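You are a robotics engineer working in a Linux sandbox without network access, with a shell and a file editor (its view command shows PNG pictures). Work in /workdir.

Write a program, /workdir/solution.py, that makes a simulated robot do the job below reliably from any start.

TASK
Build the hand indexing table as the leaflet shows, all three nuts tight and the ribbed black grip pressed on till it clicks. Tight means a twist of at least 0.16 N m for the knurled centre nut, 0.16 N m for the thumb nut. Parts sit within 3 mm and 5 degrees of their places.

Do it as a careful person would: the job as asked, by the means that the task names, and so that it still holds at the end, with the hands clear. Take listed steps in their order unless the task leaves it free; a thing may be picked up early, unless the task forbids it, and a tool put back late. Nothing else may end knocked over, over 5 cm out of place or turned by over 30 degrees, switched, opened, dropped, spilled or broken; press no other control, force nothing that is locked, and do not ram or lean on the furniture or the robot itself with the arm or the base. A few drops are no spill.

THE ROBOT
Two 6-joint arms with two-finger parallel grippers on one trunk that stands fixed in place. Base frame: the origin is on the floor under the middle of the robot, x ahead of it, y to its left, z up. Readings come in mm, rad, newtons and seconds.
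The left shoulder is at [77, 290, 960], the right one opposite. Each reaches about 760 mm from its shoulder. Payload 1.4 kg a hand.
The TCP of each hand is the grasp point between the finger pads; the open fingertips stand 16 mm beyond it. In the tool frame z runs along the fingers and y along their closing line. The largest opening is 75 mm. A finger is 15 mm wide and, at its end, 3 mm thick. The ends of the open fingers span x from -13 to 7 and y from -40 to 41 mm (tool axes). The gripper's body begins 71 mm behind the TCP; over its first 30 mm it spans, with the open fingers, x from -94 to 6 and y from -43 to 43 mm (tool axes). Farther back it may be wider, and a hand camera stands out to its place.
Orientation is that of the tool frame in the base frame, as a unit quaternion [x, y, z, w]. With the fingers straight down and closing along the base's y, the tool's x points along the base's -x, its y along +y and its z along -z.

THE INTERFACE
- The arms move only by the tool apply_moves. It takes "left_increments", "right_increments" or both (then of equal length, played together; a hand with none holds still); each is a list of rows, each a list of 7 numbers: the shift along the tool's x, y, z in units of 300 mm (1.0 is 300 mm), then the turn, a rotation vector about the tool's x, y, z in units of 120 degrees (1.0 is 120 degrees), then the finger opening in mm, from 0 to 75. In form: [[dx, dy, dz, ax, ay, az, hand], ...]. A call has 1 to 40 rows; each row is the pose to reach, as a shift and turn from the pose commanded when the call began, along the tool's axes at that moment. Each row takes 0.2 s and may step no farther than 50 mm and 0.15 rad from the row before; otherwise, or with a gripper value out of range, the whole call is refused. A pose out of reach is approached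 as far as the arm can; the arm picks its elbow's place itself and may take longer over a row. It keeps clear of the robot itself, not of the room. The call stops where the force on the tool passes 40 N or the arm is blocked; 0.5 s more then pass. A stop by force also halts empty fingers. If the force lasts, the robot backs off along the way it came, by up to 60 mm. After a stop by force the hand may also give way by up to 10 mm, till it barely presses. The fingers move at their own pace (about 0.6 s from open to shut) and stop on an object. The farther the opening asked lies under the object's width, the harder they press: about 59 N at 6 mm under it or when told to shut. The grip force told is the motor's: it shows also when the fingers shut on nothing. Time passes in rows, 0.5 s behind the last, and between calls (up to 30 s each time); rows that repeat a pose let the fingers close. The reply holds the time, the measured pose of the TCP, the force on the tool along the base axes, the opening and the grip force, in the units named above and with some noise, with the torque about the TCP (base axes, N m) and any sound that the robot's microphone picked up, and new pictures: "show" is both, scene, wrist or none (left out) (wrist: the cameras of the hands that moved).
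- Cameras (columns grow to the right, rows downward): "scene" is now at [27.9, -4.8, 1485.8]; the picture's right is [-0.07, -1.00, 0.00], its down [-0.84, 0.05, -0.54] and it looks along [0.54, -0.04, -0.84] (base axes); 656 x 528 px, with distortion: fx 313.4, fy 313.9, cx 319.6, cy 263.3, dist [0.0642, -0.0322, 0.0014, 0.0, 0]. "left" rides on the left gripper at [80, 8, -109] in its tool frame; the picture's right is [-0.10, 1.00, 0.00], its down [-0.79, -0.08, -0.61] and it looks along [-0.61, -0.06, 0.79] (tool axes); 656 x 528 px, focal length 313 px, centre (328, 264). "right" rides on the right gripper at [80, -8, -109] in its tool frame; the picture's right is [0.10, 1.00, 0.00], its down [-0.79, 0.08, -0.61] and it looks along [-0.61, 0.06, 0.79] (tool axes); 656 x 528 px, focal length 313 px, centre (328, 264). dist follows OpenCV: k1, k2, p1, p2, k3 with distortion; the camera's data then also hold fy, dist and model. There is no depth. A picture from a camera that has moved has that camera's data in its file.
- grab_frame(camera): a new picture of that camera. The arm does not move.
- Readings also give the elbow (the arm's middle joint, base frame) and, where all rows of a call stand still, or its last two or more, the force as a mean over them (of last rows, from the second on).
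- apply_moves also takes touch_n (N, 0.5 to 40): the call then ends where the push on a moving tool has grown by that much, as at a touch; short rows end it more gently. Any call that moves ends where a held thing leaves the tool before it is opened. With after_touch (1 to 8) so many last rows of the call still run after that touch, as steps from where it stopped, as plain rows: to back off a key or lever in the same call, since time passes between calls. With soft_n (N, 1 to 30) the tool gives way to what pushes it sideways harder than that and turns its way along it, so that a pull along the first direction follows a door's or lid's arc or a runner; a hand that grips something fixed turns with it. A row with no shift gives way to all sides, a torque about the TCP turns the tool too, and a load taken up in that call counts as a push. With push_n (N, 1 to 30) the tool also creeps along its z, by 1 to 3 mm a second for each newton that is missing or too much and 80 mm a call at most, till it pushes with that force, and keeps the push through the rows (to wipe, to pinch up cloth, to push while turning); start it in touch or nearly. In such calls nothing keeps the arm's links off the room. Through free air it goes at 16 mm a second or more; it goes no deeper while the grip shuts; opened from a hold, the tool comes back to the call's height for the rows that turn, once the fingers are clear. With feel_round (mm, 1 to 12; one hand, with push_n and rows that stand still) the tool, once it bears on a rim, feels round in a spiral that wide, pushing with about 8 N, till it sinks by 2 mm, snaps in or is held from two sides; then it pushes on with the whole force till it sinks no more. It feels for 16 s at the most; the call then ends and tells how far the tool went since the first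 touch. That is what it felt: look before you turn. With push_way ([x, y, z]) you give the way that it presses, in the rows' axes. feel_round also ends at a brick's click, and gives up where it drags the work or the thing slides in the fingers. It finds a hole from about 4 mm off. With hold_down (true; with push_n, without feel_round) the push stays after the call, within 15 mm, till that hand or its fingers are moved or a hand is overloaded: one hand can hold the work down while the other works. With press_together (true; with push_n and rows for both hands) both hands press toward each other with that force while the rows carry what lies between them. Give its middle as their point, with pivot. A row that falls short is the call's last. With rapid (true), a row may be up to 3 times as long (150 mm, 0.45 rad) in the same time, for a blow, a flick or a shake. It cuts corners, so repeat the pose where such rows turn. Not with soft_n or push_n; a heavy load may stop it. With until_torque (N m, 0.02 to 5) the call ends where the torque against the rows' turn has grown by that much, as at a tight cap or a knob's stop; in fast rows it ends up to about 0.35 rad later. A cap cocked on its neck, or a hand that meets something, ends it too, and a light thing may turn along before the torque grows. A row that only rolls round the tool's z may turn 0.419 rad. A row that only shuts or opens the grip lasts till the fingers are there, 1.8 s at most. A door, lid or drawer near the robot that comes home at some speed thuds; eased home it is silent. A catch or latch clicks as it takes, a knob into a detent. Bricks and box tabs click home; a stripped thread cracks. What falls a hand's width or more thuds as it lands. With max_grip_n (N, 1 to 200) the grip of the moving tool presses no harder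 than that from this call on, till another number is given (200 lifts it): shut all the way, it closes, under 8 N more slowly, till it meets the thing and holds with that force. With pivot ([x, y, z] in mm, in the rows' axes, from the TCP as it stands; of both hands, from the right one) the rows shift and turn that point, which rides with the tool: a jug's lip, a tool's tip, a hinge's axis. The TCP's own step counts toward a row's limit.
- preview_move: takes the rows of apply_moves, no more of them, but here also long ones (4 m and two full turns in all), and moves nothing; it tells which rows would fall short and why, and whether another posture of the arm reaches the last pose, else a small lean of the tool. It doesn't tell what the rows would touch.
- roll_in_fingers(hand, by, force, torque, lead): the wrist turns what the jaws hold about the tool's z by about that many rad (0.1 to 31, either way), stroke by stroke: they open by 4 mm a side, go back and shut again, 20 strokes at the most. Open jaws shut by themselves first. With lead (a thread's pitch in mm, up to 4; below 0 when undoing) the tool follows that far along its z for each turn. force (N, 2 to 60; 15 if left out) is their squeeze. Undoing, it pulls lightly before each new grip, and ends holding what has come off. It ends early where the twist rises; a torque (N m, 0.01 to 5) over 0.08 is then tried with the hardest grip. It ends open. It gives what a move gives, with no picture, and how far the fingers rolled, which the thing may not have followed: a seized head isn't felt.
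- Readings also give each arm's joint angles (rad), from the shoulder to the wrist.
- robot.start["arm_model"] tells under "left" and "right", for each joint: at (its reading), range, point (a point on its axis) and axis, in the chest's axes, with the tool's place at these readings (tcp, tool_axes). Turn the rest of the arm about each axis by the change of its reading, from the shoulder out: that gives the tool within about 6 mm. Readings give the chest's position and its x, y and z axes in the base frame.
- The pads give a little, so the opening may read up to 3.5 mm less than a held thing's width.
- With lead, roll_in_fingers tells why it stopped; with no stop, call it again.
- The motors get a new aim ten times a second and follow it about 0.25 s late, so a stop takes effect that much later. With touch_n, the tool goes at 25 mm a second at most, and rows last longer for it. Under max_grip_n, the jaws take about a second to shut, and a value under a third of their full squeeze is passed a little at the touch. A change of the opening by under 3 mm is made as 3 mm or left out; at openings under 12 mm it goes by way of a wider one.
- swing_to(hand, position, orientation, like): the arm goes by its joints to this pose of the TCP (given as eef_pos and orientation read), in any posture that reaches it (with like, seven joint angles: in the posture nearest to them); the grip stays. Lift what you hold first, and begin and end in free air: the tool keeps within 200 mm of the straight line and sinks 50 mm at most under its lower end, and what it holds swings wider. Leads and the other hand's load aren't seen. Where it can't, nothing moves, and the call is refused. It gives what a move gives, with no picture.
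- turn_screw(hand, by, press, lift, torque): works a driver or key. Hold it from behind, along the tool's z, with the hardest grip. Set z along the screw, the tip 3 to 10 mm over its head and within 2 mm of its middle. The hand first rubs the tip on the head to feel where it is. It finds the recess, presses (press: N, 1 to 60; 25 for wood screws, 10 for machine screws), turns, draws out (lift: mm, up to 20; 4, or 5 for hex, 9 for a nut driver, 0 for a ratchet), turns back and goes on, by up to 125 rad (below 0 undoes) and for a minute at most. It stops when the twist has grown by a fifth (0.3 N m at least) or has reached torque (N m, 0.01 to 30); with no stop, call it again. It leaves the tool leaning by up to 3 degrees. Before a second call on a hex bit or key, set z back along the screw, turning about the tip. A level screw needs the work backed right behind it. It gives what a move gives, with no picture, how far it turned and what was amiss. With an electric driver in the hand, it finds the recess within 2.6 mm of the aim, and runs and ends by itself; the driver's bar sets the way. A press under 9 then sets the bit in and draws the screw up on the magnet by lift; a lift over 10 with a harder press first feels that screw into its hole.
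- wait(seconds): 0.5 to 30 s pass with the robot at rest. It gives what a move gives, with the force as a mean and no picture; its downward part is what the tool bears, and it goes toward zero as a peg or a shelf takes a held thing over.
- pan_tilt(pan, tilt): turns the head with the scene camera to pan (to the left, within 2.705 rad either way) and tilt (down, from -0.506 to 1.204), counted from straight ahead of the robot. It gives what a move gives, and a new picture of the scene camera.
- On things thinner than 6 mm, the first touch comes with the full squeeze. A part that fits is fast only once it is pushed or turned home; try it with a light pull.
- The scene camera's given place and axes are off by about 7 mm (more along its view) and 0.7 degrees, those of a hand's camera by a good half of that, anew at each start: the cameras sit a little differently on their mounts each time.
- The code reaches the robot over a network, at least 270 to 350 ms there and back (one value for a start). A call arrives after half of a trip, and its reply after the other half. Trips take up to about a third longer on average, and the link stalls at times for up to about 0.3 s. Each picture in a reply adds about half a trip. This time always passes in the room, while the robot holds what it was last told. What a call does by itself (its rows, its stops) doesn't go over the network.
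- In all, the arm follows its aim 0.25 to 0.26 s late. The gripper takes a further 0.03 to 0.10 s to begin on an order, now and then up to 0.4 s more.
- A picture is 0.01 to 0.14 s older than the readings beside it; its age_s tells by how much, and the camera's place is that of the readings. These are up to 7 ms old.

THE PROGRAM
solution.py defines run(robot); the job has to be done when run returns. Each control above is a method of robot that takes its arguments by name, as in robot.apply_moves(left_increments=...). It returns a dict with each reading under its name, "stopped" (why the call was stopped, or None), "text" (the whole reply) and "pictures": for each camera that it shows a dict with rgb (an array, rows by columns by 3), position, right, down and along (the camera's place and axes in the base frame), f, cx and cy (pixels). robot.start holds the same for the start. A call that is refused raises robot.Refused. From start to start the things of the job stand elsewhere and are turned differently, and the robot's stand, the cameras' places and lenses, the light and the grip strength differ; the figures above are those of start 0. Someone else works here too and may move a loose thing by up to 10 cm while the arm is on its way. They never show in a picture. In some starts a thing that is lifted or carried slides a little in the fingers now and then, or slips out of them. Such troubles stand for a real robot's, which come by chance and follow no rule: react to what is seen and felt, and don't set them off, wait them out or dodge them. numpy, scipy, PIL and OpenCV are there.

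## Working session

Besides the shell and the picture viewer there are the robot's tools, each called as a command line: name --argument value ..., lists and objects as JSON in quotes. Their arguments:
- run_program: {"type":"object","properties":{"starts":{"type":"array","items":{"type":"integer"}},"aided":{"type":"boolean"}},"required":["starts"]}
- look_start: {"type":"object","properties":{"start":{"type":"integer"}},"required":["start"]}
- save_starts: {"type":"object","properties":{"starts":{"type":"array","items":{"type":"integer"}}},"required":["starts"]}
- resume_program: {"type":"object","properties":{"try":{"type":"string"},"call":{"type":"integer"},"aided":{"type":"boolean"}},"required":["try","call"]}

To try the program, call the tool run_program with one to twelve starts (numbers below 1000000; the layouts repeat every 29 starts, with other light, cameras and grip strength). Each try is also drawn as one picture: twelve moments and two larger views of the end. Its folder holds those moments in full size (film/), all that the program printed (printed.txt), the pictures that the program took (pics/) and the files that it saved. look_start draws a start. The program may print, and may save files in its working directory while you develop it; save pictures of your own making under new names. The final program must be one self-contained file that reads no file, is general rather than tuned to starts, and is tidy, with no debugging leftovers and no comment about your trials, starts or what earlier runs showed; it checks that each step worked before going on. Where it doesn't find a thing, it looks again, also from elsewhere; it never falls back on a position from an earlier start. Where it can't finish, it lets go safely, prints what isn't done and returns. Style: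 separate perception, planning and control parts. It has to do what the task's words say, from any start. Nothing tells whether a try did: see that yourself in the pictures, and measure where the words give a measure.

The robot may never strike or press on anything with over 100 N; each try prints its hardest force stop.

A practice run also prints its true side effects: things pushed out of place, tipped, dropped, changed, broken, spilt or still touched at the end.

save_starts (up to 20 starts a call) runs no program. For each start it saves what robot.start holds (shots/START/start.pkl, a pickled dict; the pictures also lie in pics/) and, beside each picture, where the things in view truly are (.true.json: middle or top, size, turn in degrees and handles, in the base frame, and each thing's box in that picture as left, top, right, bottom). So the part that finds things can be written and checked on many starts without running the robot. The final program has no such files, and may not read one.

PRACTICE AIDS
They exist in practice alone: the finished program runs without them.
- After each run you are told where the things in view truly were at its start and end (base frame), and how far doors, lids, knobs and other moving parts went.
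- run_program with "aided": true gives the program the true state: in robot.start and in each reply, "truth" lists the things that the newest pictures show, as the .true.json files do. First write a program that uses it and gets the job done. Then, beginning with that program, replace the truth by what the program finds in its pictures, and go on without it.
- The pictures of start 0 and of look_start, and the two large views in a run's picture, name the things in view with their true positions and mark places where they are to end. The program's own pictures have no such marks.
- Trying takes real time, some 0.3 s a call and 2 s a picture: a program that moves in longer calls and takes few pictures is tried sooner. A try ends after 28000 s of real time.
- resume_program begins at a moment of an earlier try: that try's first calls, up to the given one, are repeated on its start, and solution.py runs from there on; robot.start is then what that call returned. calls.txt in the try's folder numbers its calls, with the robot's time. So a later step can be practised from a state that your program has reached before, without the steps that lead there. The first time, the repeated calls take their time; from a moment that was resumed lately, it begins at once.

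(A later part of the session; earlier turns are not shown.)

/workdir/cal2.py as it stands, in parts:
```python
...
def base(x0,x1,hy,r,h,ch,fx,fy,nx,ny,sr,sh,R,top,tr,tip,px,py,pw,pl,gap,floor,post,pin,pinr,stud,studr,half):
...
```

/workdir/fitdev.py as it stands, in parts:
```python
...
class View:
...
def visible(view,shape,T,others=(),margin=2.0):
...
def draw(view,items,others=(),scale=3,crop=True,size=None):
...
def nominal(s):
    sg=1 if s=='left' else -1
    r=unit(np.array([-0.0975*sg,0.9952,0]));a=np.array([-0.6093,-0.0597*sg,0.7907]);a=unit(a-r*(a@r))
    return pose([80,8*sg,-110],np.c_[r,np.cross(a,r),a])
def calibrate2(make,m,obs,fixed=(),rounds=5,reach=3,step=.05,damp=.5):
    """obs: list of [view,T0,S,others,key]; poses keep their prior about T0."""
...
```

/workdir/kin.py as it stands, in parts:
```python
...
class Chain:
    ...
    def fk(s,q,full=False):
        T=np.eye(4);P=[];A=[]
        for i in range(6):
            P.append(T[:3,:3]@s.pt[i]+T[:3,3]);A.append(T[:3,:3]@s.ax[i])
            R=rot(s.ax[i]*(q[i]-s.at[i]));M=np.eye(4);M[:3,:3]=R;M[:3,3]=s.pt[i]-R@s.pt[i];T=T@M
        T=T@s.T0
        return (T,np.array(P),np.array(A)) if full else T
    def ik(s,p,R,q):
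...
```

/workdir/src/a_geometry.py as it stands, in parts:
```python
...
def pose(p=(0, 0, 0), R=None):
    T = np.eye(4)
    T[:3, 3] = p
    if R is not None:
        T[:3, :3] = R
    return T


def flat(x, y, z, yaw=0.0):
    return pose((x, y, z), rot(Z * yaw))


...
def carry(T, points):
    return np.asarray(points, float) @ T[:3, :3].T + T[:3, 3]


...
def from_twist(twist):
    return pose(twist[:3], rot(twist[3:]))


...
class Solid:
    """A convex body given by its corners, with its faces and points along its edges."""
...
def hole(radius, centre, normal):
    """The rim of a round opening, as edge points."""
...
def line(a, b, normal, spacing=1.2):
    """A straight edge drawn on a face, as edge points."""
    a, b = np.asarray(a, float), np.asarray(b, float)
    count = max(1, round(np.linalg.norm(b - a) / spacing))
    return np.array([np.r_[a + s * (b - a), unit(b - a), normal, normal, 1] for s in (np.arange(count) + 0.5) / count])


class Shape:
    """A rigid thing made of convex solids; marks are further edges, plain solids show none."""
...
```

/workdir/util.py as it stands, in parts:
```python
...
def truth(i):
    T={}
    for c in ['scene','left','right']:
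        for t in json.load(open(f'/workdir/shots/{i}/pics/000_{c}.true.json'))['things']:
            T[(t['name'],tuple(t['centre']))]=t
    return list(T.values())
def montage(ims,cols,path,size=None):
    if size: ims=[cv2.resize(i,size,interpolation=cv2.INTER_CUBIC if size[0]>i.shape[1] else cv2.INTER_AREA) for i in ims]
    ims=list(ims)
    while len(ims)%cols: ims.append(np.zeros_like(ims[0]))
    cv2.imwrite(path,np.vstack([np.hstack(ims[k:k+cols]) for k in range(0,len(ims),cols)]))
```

View /workdir/pics/l.png

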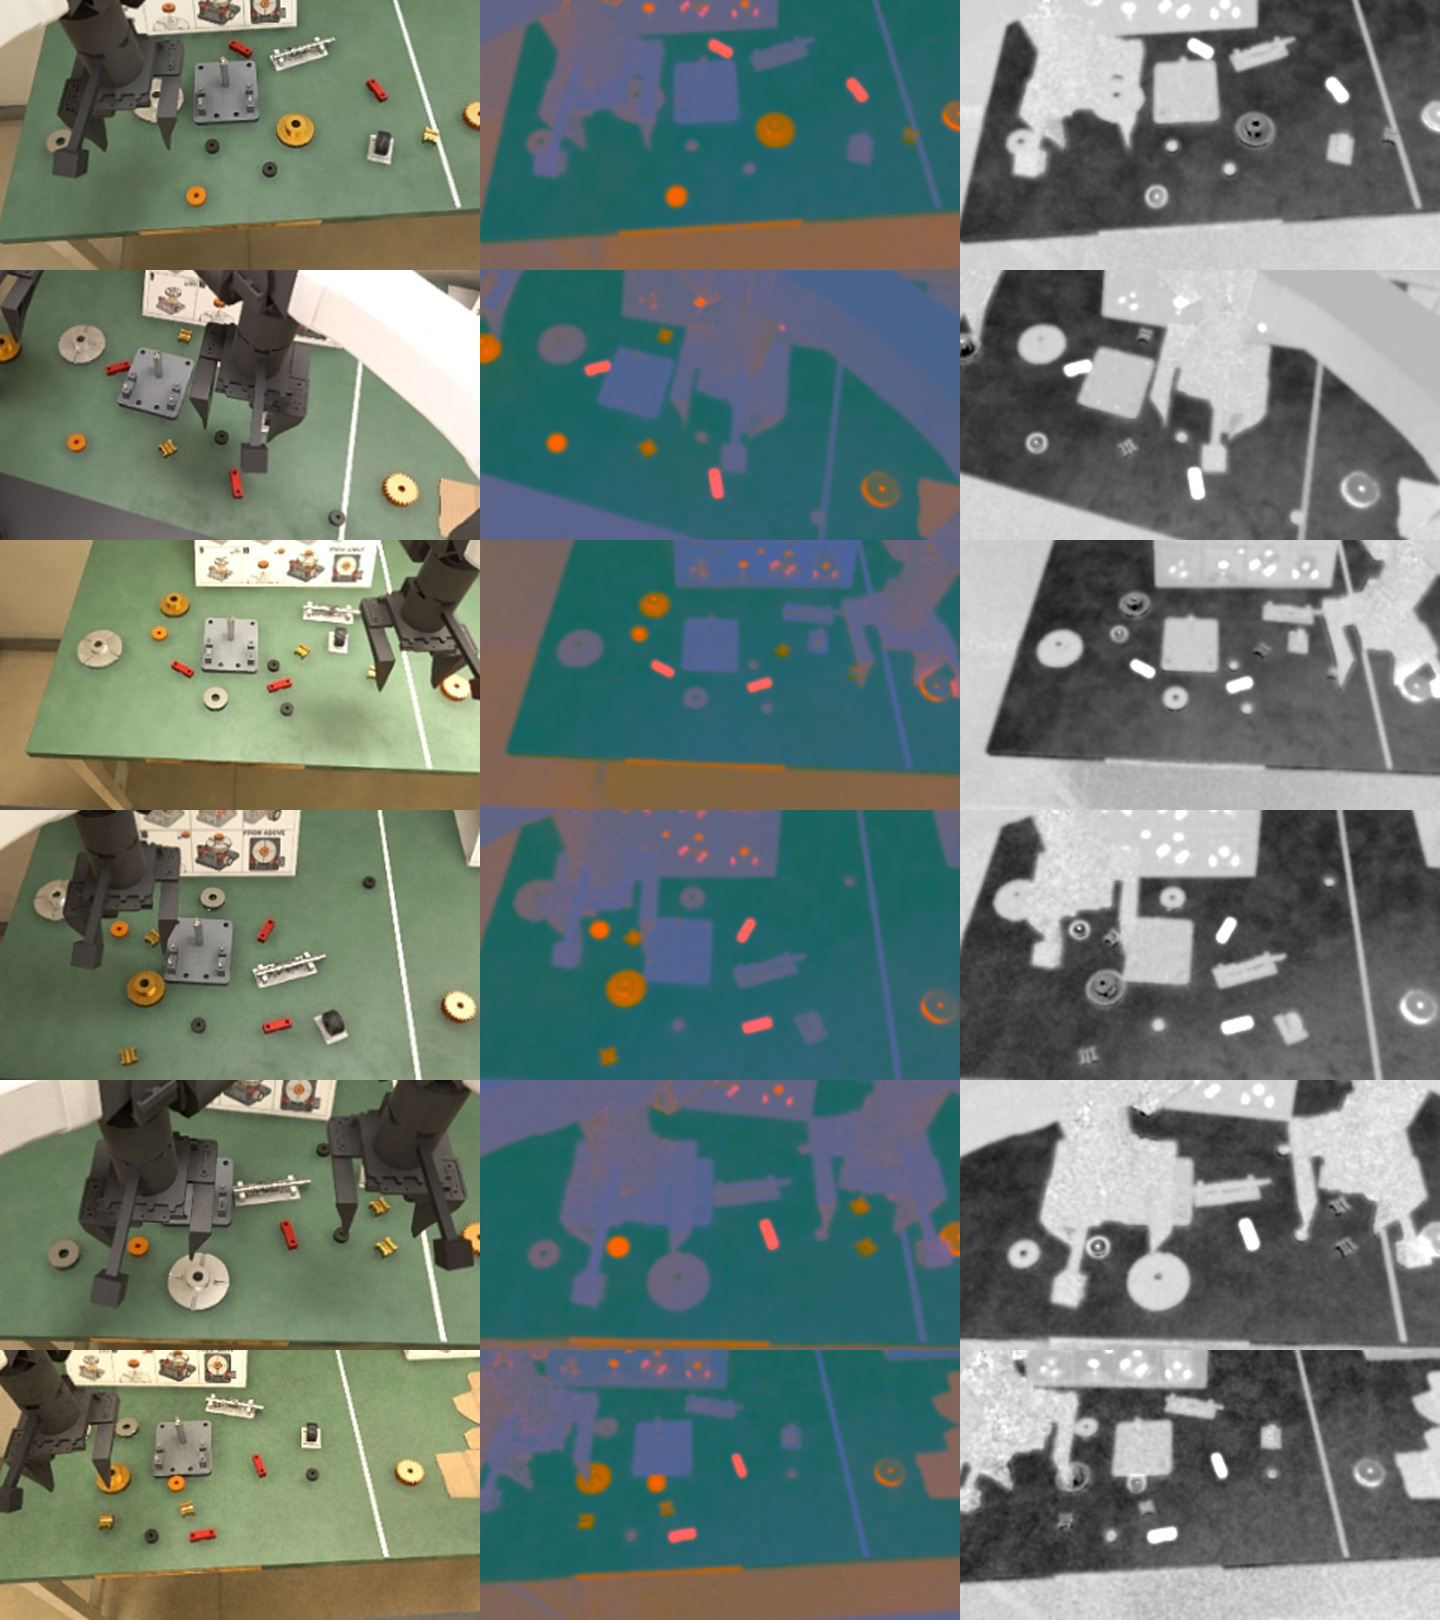

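```bash
cd /workdir; export OMP_NUM_THREADS=1 OPENBLAS_NUM_THREADS=1; cat > cal5.py <<'E'
from cal2 import *;from util import truth;import cal4,fitdev,sys
mb,F=pickle.load(open('base2.pkl','rb'));BASE=base(**mb)
def finger_solids(w):
    sec=[(15.5,5.5,-6.7,0,2.8),(-11,6,-30,.5,7.6),(-50,7,-80,2.5,24.5),(-67,7,-94,3,25.5)]
    S=[]
    for s in(1,-1):
        for a,b in zip(sec,sec[1:]):
            S.append(Solid([(x,s*(y+w/2),c[0]) for c in(a,b) for x in c[1:3] for y in c[3:5]],'dark',spacing=5))
    return Shape([],(),S+[box((-94,7),(-45,45),(-100,-60),'dark'),box((-80,-4),(-42,42),(-140,-100),'dark')])
HAND=finger_solids(75)
MOUNT={s:nominal(s)@from_twist(np.array(d)*[1,1,1,DEG,DEG,DEG]) for s,d in {'left':[-0.55,2.13,-0.7,0,0.08,0.23],'right':[4.29,-1.53,-5.4,-0.27,-0.05,-0.33]}.items()}
def bearing(R,h,r,t): return Shape([rod(R,(h-t,h),'light'),rod(R,(0,t),'light')],[hole(r,np.array([0,0,h]),Z)],[rod(R-2.5,(t,h-t),'dark')])
def wheel(R,g,hub,h,r): return Shape([rod(R,(0,g),'gold'),rod(hub,(g,h),'gold')],[hole(r,np.array([0,0,h]),Z)])
def plate(R,g,hub,h,r,s0,sw):
    M=[hole(r,np.array([0,0,h]),Z)]
    for k in range(4):
        T=flat(0,0,g,k*np.pi/2);p=carry(T,[(R-2,sw,0),(s0,sw,0),(s0,-sw,0),(R-2,-sw,0)]);M+=[line(a,b,Z) for a,b in zip(p,p[1:])]
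    return Shape([rod(R,(0,g),'light'),rod(hub,(g,h),'light')],M)
def nut(R,h,r): return Shape([rod(R,(0,h),'dark')],[hole(r,np.array([0,0,h]),Z)])
def shell(L,l,W,w,h,r,zc):
    S=[];M=[];y=np.sqrt(r*r-(zc-h)**2)
    for s in(1,-1):
        S+=[box((-l,l),(s*y,s*w),(0,h),'gold')]+[box((t*l,t*L),(s*y,s*W),(0,h),'gold') for t in(1,-1)]
        e=hole(r,np.array([s*L,0,zc]),s*X);e=e[e[:,2]<h];e[:,9:12]=Z;M.append(e)
        M.append(line((s*L,-y,0),(s*L,y,0),s*X))
    return Shape(S,M,[box((-L,L),(-y,y),(0,zc-r),'gold')])
def clamp(W,L,h,d,r,ay,az):
    return Shape([box((-W,W),(-L,L),(az,h),'red')]+[box((-W,W),(s*ay,s*L),(0,az),'red') for s in(1,-1)],[hole(r,np.array([0,s*d,h]),Z) for s in(1,-1)])
def worm(a,b,c,r,re,t0,t1,rt,c0,c1,c2,c3,rc):
    return Shape([rod(r,(b,a),'light',axis=1),rod(re,(c,b),'light',axis=1),rod(rt,(t0,t1),'light',axis=1),rod(rc,(c0,c1),'light',axis=1),rod(rc,(c2,c3),'light',axis=1)])
def cradle(W,L,t,p0,p1,x0,x1,h):
    return Shape([box((-W,W),(-L,L),(0,t),'light')]+[box((s*x0,s*x1),(u*p0,u*p1),(t,h),'light') for s in(1,-1) for u in(1,-1)])
def grip(R,L,r,cap): return Shape([rod(R,(-L,L),'dark',axis=1)],[hole(r,np.array([0,L,0]),Y),hole(cap,np.array([0,-L,0]),-Y)])
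def stand(W,L,t,x0,x1,l,h): return Shape([box((-W,W),(-L,L),(0,t),'light')]+[box((s*x0,s*x1),(-l,l),(t,h),'light') for s in(1,-1)])
K={'thrust bearing':(bearing,dict(R=23,h=17,r=8.5,t=5)),'worm wheel':(wheel,dict(R=32,g=14,hub=16,h=30,r=8.5)),'slotted face plate':(plate,dict(R=46.5,g=10,hub=17,h=26,r=8.5,s0=26,sw=3.5)),
'thumb nut':(nut,dict(R=12,h=14,r=3.2)),'knurled centre nut':(nut,dict(R=15.5,h=14,r=4.2)),'half shell':(shell,dict(L=11.5,l=7.5,W=13,w=10,h=16,r=6.3,zc=17)),'saddle clamp':(clamp,dict(W=7,L=24,h=16,d=17,r=3.6,ay=7,az=5)),
'worm shaft':(worm,dict(a=66,b=-52,c=-66,r=6,re=5,t0=-8,t1=28,rt=10,c0=-24,c1=-20,c2=38,c3=42,rc=8.5)),'worm holder':(cradle,dict(W=20,L=56,t=3,p0=39,p1=49,x0=6.5,x1=15,h=22)),
'ribbed hand grip':(grip,dict(R=20,L=11,r=5,cap=14)),'knob holder':(stand,dict(W=26,L=20,t=3,x0=14,x1=19,l=14,h=8))}
def views():
    V=[]
    for r in('004','005'):
        for e in pickle.load(open(f'runs/{r}_start17/log.pkl','rb')):
            s=e['side']
            if s in e['rep']['pictures'] and e['w']==75 and e['tag']!='other':
                v=View(e['rep']['pictures'][s]);v.s=s;v.q=np.array(e['rep'][s+'_joint angles']);V.append(v)
    return V
if __name__=='__main__':
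    from kin import Chain
    d=pickle.load(open('shots/17/start.pkl','rb'));V=views()
    off={'left':([.74,.18,.18,-3.12,-.93,-3.81],[-.39,.97,-.19,.12,-1.08,-.19]),'right':([-1.07,-.02,.07,-.12,-.74,2.18],[.39,-.97,-.34,-.18,-.74,-.27])}
    for v in V:
        c=Chain(d['arm_model'][v.s]);Tt=v.T@inv(nominal(v.s));q=c.ik(Tt[:3,3],Tt[:3,:3],v.q[c.ix])[0]+(np.array(off[v.s][0])+[0,.4,0,.2,0,0])*DEG
        v.W=pose(c.pt[0])@from_twist(np.array(off[v.s][1])*[1,1,1,DEG,DEG,DEG])@pose(-c.pt[0])@c.fk(q)@MOUNT[v.s]
    TR=truth(17);ims=[]
    def tp(t):
        n=t['name'];y=t['yaw']*DEG+(np.pi/2 if n in('worm holder','ribbed hand grip','knob holder') else 0)
        return flat(*t['centre'][:2],t['centre'][2] if n in('worm shaft','ribbed hand grip') else 740,y)
    partner={'worm shaft':'worm holder','worm holder':'worm shaft','ribbed hand grip':'knob holder','knob holder':'ribbed hand grip'}
    for n,(mk,m) in K.items():
        obs=[];sh=mk(**m)
        for t in TR:
            if t['name']!=n: continue
            for v in V:
                T=inv(v.W)@tp(t);oth=[(HAND,inv(MOUNT[v.s])),(BASE,inv(v.W)@flat(461.7,16.3,740,-.02))]
                if n in partner: oth+=[(K[partner[n]][0](**K[partner[n]][1]),inv(v.W)@tp(u)) for u in TR if u['name']==partner[n]]
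                if T[2,3]>30 and np.linalg.norm(T[:3,3])<330 and np.all(np.abs(T[:2,3]/T[2,3])<[.9,.72]) and len(visible(v,sh,T,oth))>.85*len(visible(v,sh,T)): obs.append([v,T,np.diag([2.5,2.5,.7,.006,.006,.02]),oth,0])
        obs=sorted(obs,key=lambda o:np.linalg.norm(o[1][:3,3]))[:14]
        if not obs: print(n,'none');continue
        print(n,len(obs),end=' ')
        out=calibrate2(lambda k,**m:mk(**m),m,obs,('a','c') ,7,3.5,damp=2)
        ims+=[draw(obs[i][0],[(mk(**m),out[i].T)],obs[i][3],size=400) for i in (0,len(obs)//2)]
    montage(ims,5,'pics/l.png')
E
time python3 cal5.py
```

```text
thrust bearing 14 support 0.703 {'R': 23.93, 'h': 16.52, 'r': 8.13, 't': 4.73}
worm wheel 7 support 0.531 {'R': 33.62, 'g': 11.05, 'hub': 17.8, 'h': 28.87, 'r': 8.19}
slotted face plate 1 support 0.638 {'R': 47.67, 'g': 7.95, 'hub': 17.63, 'h': 22.38, 'r': 7.94, 's0': 24.34, 'sw': 3.36}
thumb nut 14 support 0.707 {'R': 12.51, 'h': 10.97, 'r': 3.53}
knurled centre nut 14 support 0.763 {'R': 15.97, 'h': 10.47, 'r': 4.48}
half shell 14 support 0.558 {'L': 11.04, 'l': 7.46, 'W': 12.87, 'w': 10.14, 'h': 16.1, 'r': 6.09, 'zc': 15.83}
saddle clamp 13 support 0.705 {'W': 7.01, 'L': 23.99, 'h': 14.89, 'd': 17.14, 'r': 3.14, 'ay': 6.01, 'az': 4.78}
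worm shaft 14 support 0.287 {'a': 66.0, 'b': -51.67, 'c': -66.0, 'r': 5.76, 're': 4.18, 't0': -7.97, 't1': 27.42, 'rt': 10.68, 'c0': -23.68, 'c1': -19.64, 'c2': 36.91, 'c3': 41.33, 'rc': 8.68}
worm holder none
ribbed hand grip 11 support 0.523 {'R': 20.02, 'L': 10.27, 'r': 4.39, 'cap': 12.96}
knob holder none
real	0m31.054s
user	0m30.627s
sys	0m0.429s
```

View /workdir/pics/l.png

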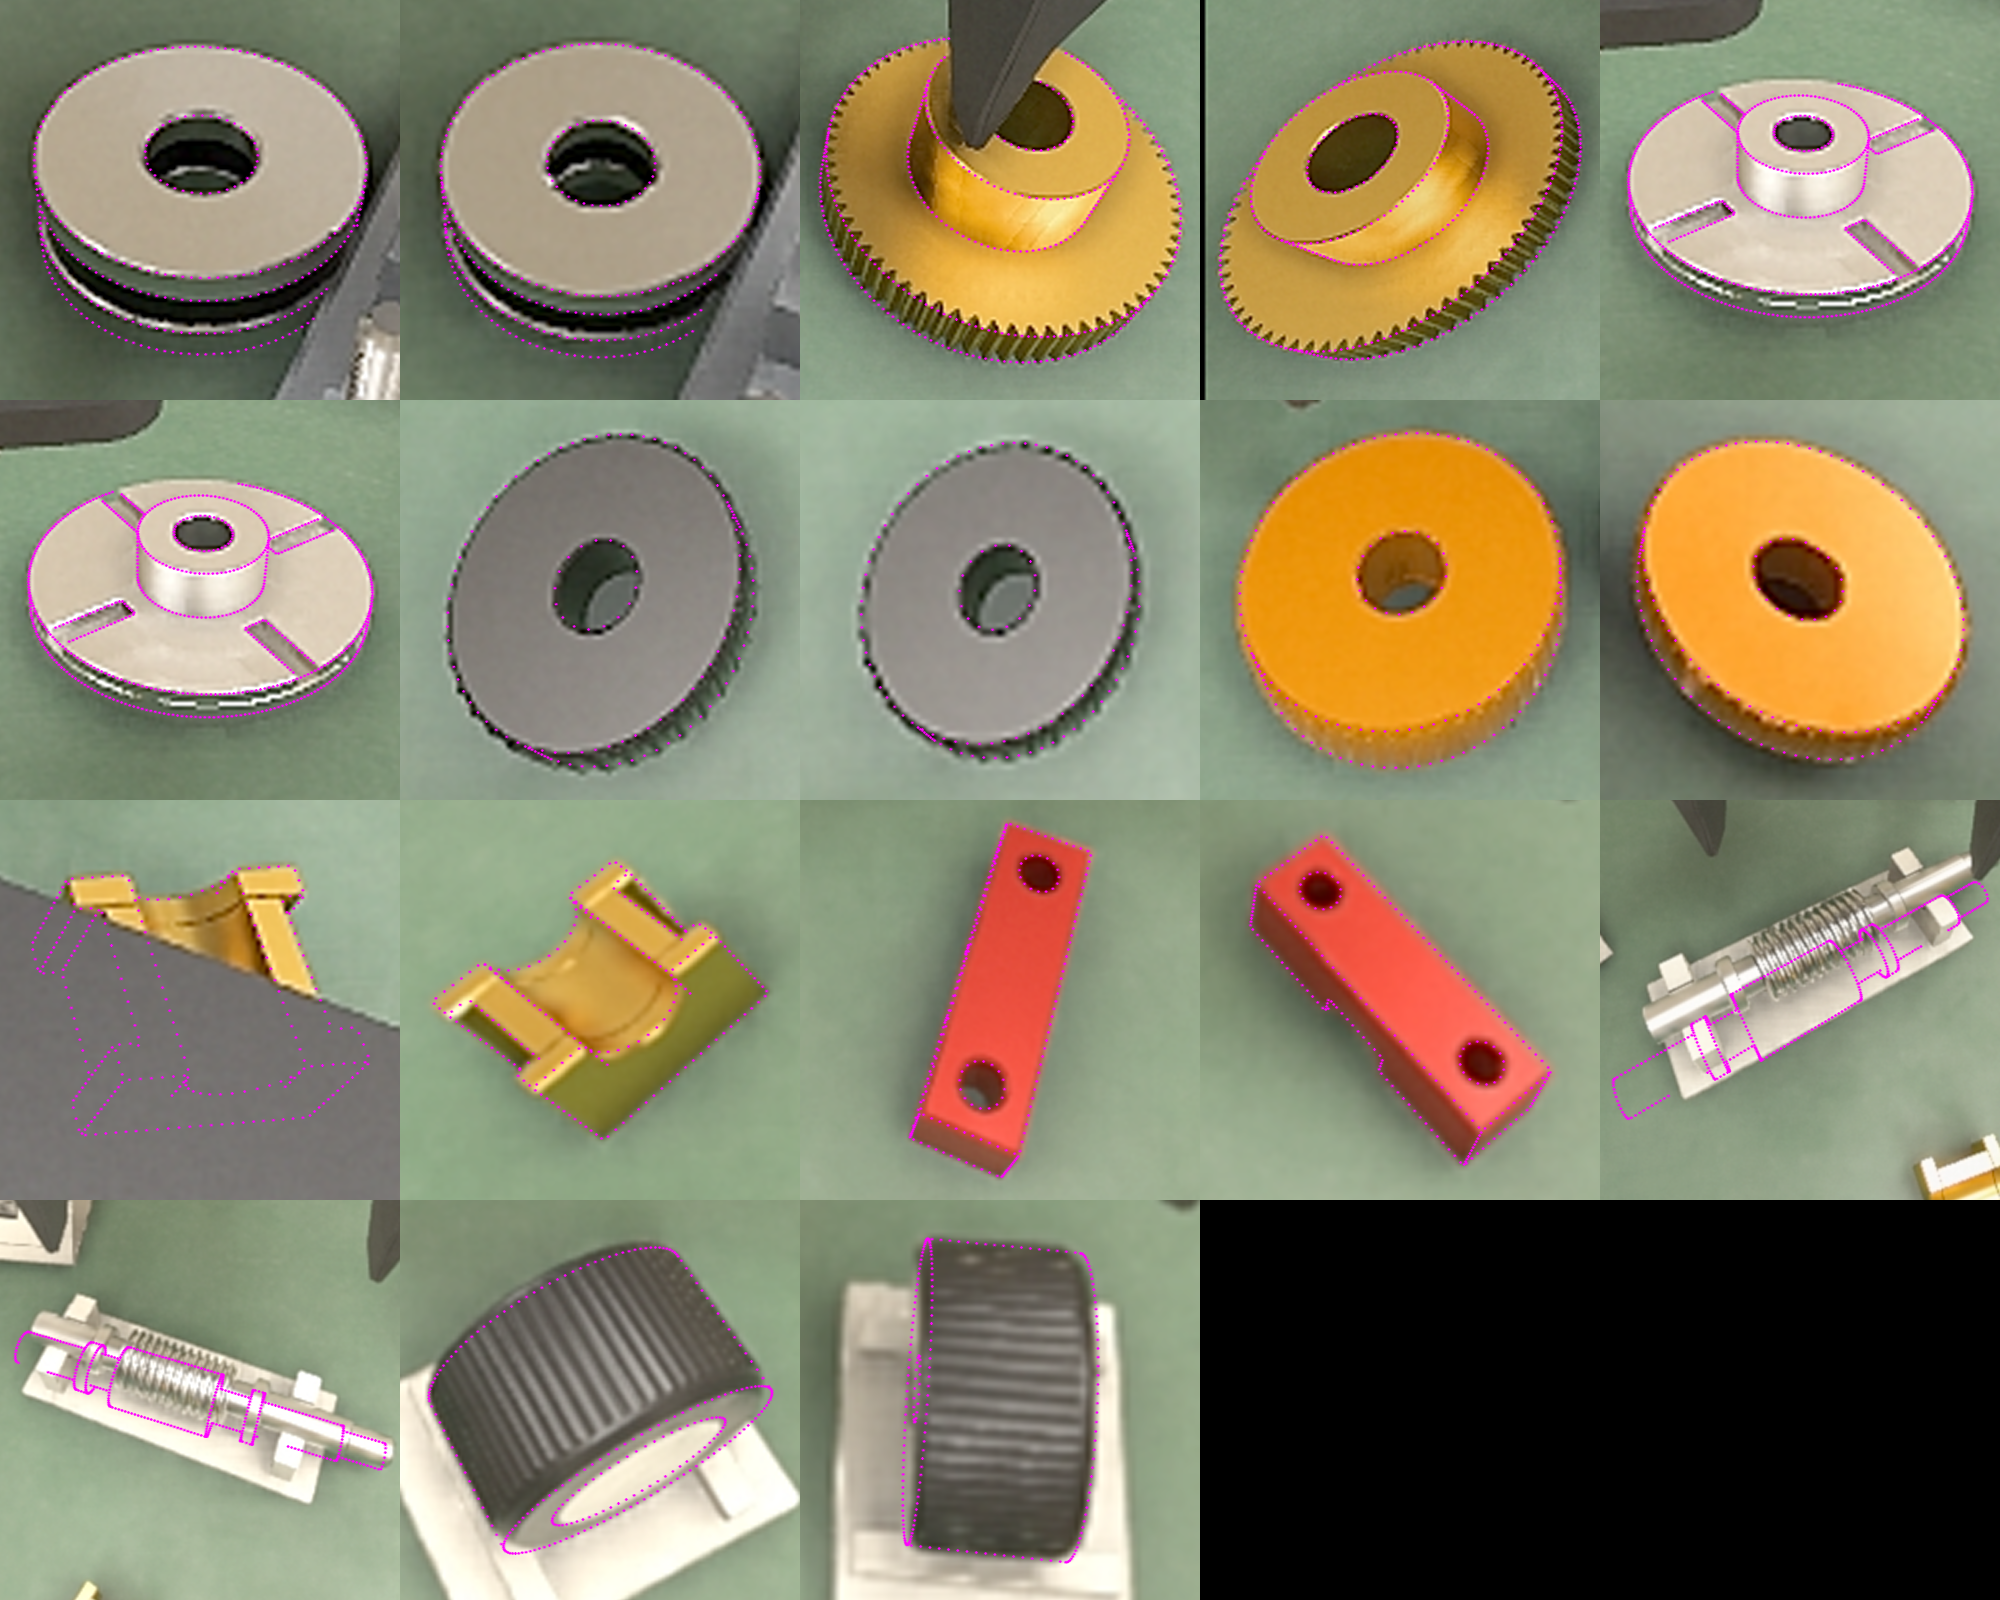

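```bash
cd /workdir; ls -la; ls src; cat src/a_geometry.py
```

```text
total 128
drwxr-xr-x  7 agent agent  4096 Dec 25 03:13 .
drwxr-xr-x 22 root  root   4096 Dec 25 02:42 ..
-rw-r--r--  1 agent agent  7825 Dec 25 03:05 base.pkl
-rw-r--r--  1 agent agent 22183 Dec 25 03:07 base2.pkl
-rw-r--r--  1 agent agent  1866 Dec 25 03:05 cal1.py
-rw-r--r--  1 agent agent  1373 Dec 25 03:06 cal2.py
-rw-r--r--  1 agent agent  2436 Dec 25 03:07 cal3.py
-rw-r--r--  1 agent agent  2909 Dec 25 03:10 cal4.py
-rw-r--r--  1 agent agent  5451 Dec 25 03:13 cal5.py
-rw-r--r--  1 agent agent  3369 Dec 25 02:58 exp1.py
-rw-r--r--  1 agent agent  1091 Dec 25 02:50 explib.py
-rw-r--r--  1 agent agent  8863 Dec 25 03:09 fitdev.py
-rw-r--r--  1 agent agent  1532 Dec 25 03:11 hand.pkl
-rw-r--r--  1 agent agent  1438 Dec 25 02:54 kin.py
drwxr-xr-x  2 agent agent  4096 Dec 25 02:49 pics
drwxr-xr-x  5 agent agent  4096 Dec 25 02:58 runs
drwxr-xr-x 31 agent agent  4096 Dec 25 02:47 shots
-rw-r--r--  1 agent agent  5859 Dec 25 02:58 solution.py
drwxr-xr-x  2 agent agent  4096 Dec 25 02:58 src
drwxr-xr-x  3 agent agent  4096 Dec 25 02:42 start0
-rw-r--r--  1 agent agent  1142 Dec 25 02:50 util.py
-rw-r--r--  1 agent agent  1498 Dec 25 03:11 v.py
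a_geometry.py
import cv2
import numpy as np
from scipy.spatial import ConvexHull
from scipy.spatial.transform import Rotation

DEG = np.pi / 180
X, Y, Z = np.eye(3)


# ======================================================================================
# Geometry: poses are 4 x 4 matrices in mm; a twist is [shift, rotation vector]
# ======================================================================================

def unit(v):
    return v / np.maximum(np.linalg.norm(v, axis=-1, keepdims=True), 1e-12)


def rot(vector):
    return cv2.Rodrigues(np.asarray(vector, float).reshape(3, 1))[0]


def rotvec(R):
    return Rotation.from_matrix(R).as_rotvec()


def pose(p=(0, 0, 0), R=None):
    T = np.eye(4)
    T[:3, 3] = p
    if R is not None:
        T[:3, :3] = R
    return T


def flat(x, y, z, yaw=0.0):
    return pose((x, y, z), rot(Z * yaw))


def inv(T):
    return pose(-T[:3, :3].T @ T[:3, 3], T[:3, :3].T)


def carry(T, points):
    return np.asarray(points, float) @ T[:3, :3].T + T[:3, 3]


def shifted(T, by):
    return pose(by) @ T


def from_twist(twist):
    return pose(twist[:3], rot(twist[3:]))


def to_twist(T):
    return np.r_[T[:3, 3], rotvec(T[:3, :3])]


def heading(T):
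    return np.arctan2(T[1, 0], T[0, 0])


def wrap(angle, period=2 * np.pi):
    return (angle + period / 2) % period - period / 2


class Solid:
    """A convex body given by its corners, with its faces and points along its edges."""

    def __init__(self, corners, colour, sharp=25 * DEG, spacing=1.2):
        self.corners, self.colour = np.asarray(corners, float), colour
        hull = ConvexHull(self.corners)
        self.planes = np.unique(hull.equations.round(5), axis=0)
        rows = []
        for face, (triangle, neighbours) in enumerate(zip(hull.simplices, hull.neighbors)):
            for k, other in enumerate(neighbours):
                n1, n2 = hull.equations[face, :3], hull.equations[other, :3]
                if other < face or n1 @ n2 > 0.99999:
                    continue
                a, b = self.corners[np.delete(triangle, k)]
                count = max(1, round(np.linalg.norm(b - a) / spacing))
                for s in (np.arange(count) + 0.5) / count:
                    rows.append(np.r_[a + s * (b - a), unit(b - a), n1, n2, n1 @ n2 < np.cos(sharp)])
        self.edges = np.array(rows)


def ring(radius, count=None):
    count = count or int(np.clip(4 * round(radius * 0.7), 16, 64))
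    angles = (np.arange(count) + 0.5) * 2 * np.pi / count
    return radius / np.cos(np.pi / count) ** 0.8 * np.c_[np.cos(angles), np.sin(angles)]


def box(xs, ys, zs, colour):
    return Solid([(x, y, z) for x in xs for y in ys for z in zs], colour)


def rod(radius, span, colour, at=(0, 0), axis=2):
    """A cylinder along a coordinate axis; at gives its other two coordinates."""
    return Solid(np.vstack([np.insert(ring(radius) + at, axis, end, axis=1) for end in span]), colour)


def hole(radius, centre, normal):
    """The rim of a round opening, as edge points."""
    normal = np.asarray(normal, float)
    u = unit(np.cross(normal, X if abs(normal[0]) < 0.9 else Y))
    spokes = unit(ring(radius, int(max(16, 5 * radius))) @ np.array([u, np.cross(normal, u)]))
    normals = np.tile(normal, (len(spokes), 1))
    return np.c_[centre + radius * spokes, np.cross(normal, spokes), normals, normals, np.ones(len(spokes))]


def line(a, b, normal, spacing=1.2):
    """A straight edge drawn on a face, as edge points."""
    a, b = np.asarray(a, float), np.asarray(b, float)
    count = max(1, round(np.linalg.norm(b - a) / spacing))
    return np.array([np.r_[a + s * (b - a), unit(b - a), normal, normal, 1] for s in (np.arange(count) + 0.5) / count])


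class Shape:
    """A rigid thing made of convex solids; marks are further edges, plain solids show none."""

    def __init__(self, solids, marks=(), plain=()):
        self.solids = list(solids) + list(plain)
        self.planes = np.vstack([s.planes for s in self.solids])
        self.starts = np.cumsum([0] + [len(s.planes) for s in self.solids[:-1]])
        self.corners = np.vstack([s.corners for s in self.solids])
        self.colours = np.array([s.colour for s in self.solids])
        edges = np.vstack([s.edges for s in solids] + list(marks) + [np.zeros((0, 13))])
        p, n1, n2 = edges[:, :3], edges[:, 6:9], edges[:, 9:12]
        a, b, c = (self.distance(p + 0.05 * d) < 0 for d in (n1 - n2, n2 - n1, n1 + n2))
        seam = (edges[:, 12] > 0) & (np.abs((n1 * n2).sum(1)) < 0.9) & (a.astype(int) + b + c != 0)
        seam &= ~(c & (a != b))
        self.edges = edges[~seam & (self.distance(p) > -0.15)]

    def distance(self, points):
        """About how far points lie outside the shape; negative inside."""
        heights = points @ self.planes[:, :3].T + self.planes[:, 3]
        return np.maximum.reduceat(heights, self.starts, axis=1).min(1)

    def cast(self, origin, rays):
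        """For each ray the multiple of it at which it enters the shape, and the solid hit."""
        slope = (rays @ self.planes[:, :3].T).astype(np.float32)
        slope[slope == 0] = 1e-9
        t = -(self.planes[:, :3] @ origin + self.planes[:, 3]).astype(np.float32) / slope
        enter = np.maximum.reduceat(np.where(slope < 0, t, -np.inf), self.starts, axis=1)
        leave = np.minimum.reduceat(np.where(slope > 0, t, np.inf), self.starts, axis=1)
        enter = np.where((enter < leave) & (enter > 0), enter, np.inf)
        return enter.min(1), enter.argmin(1)
```

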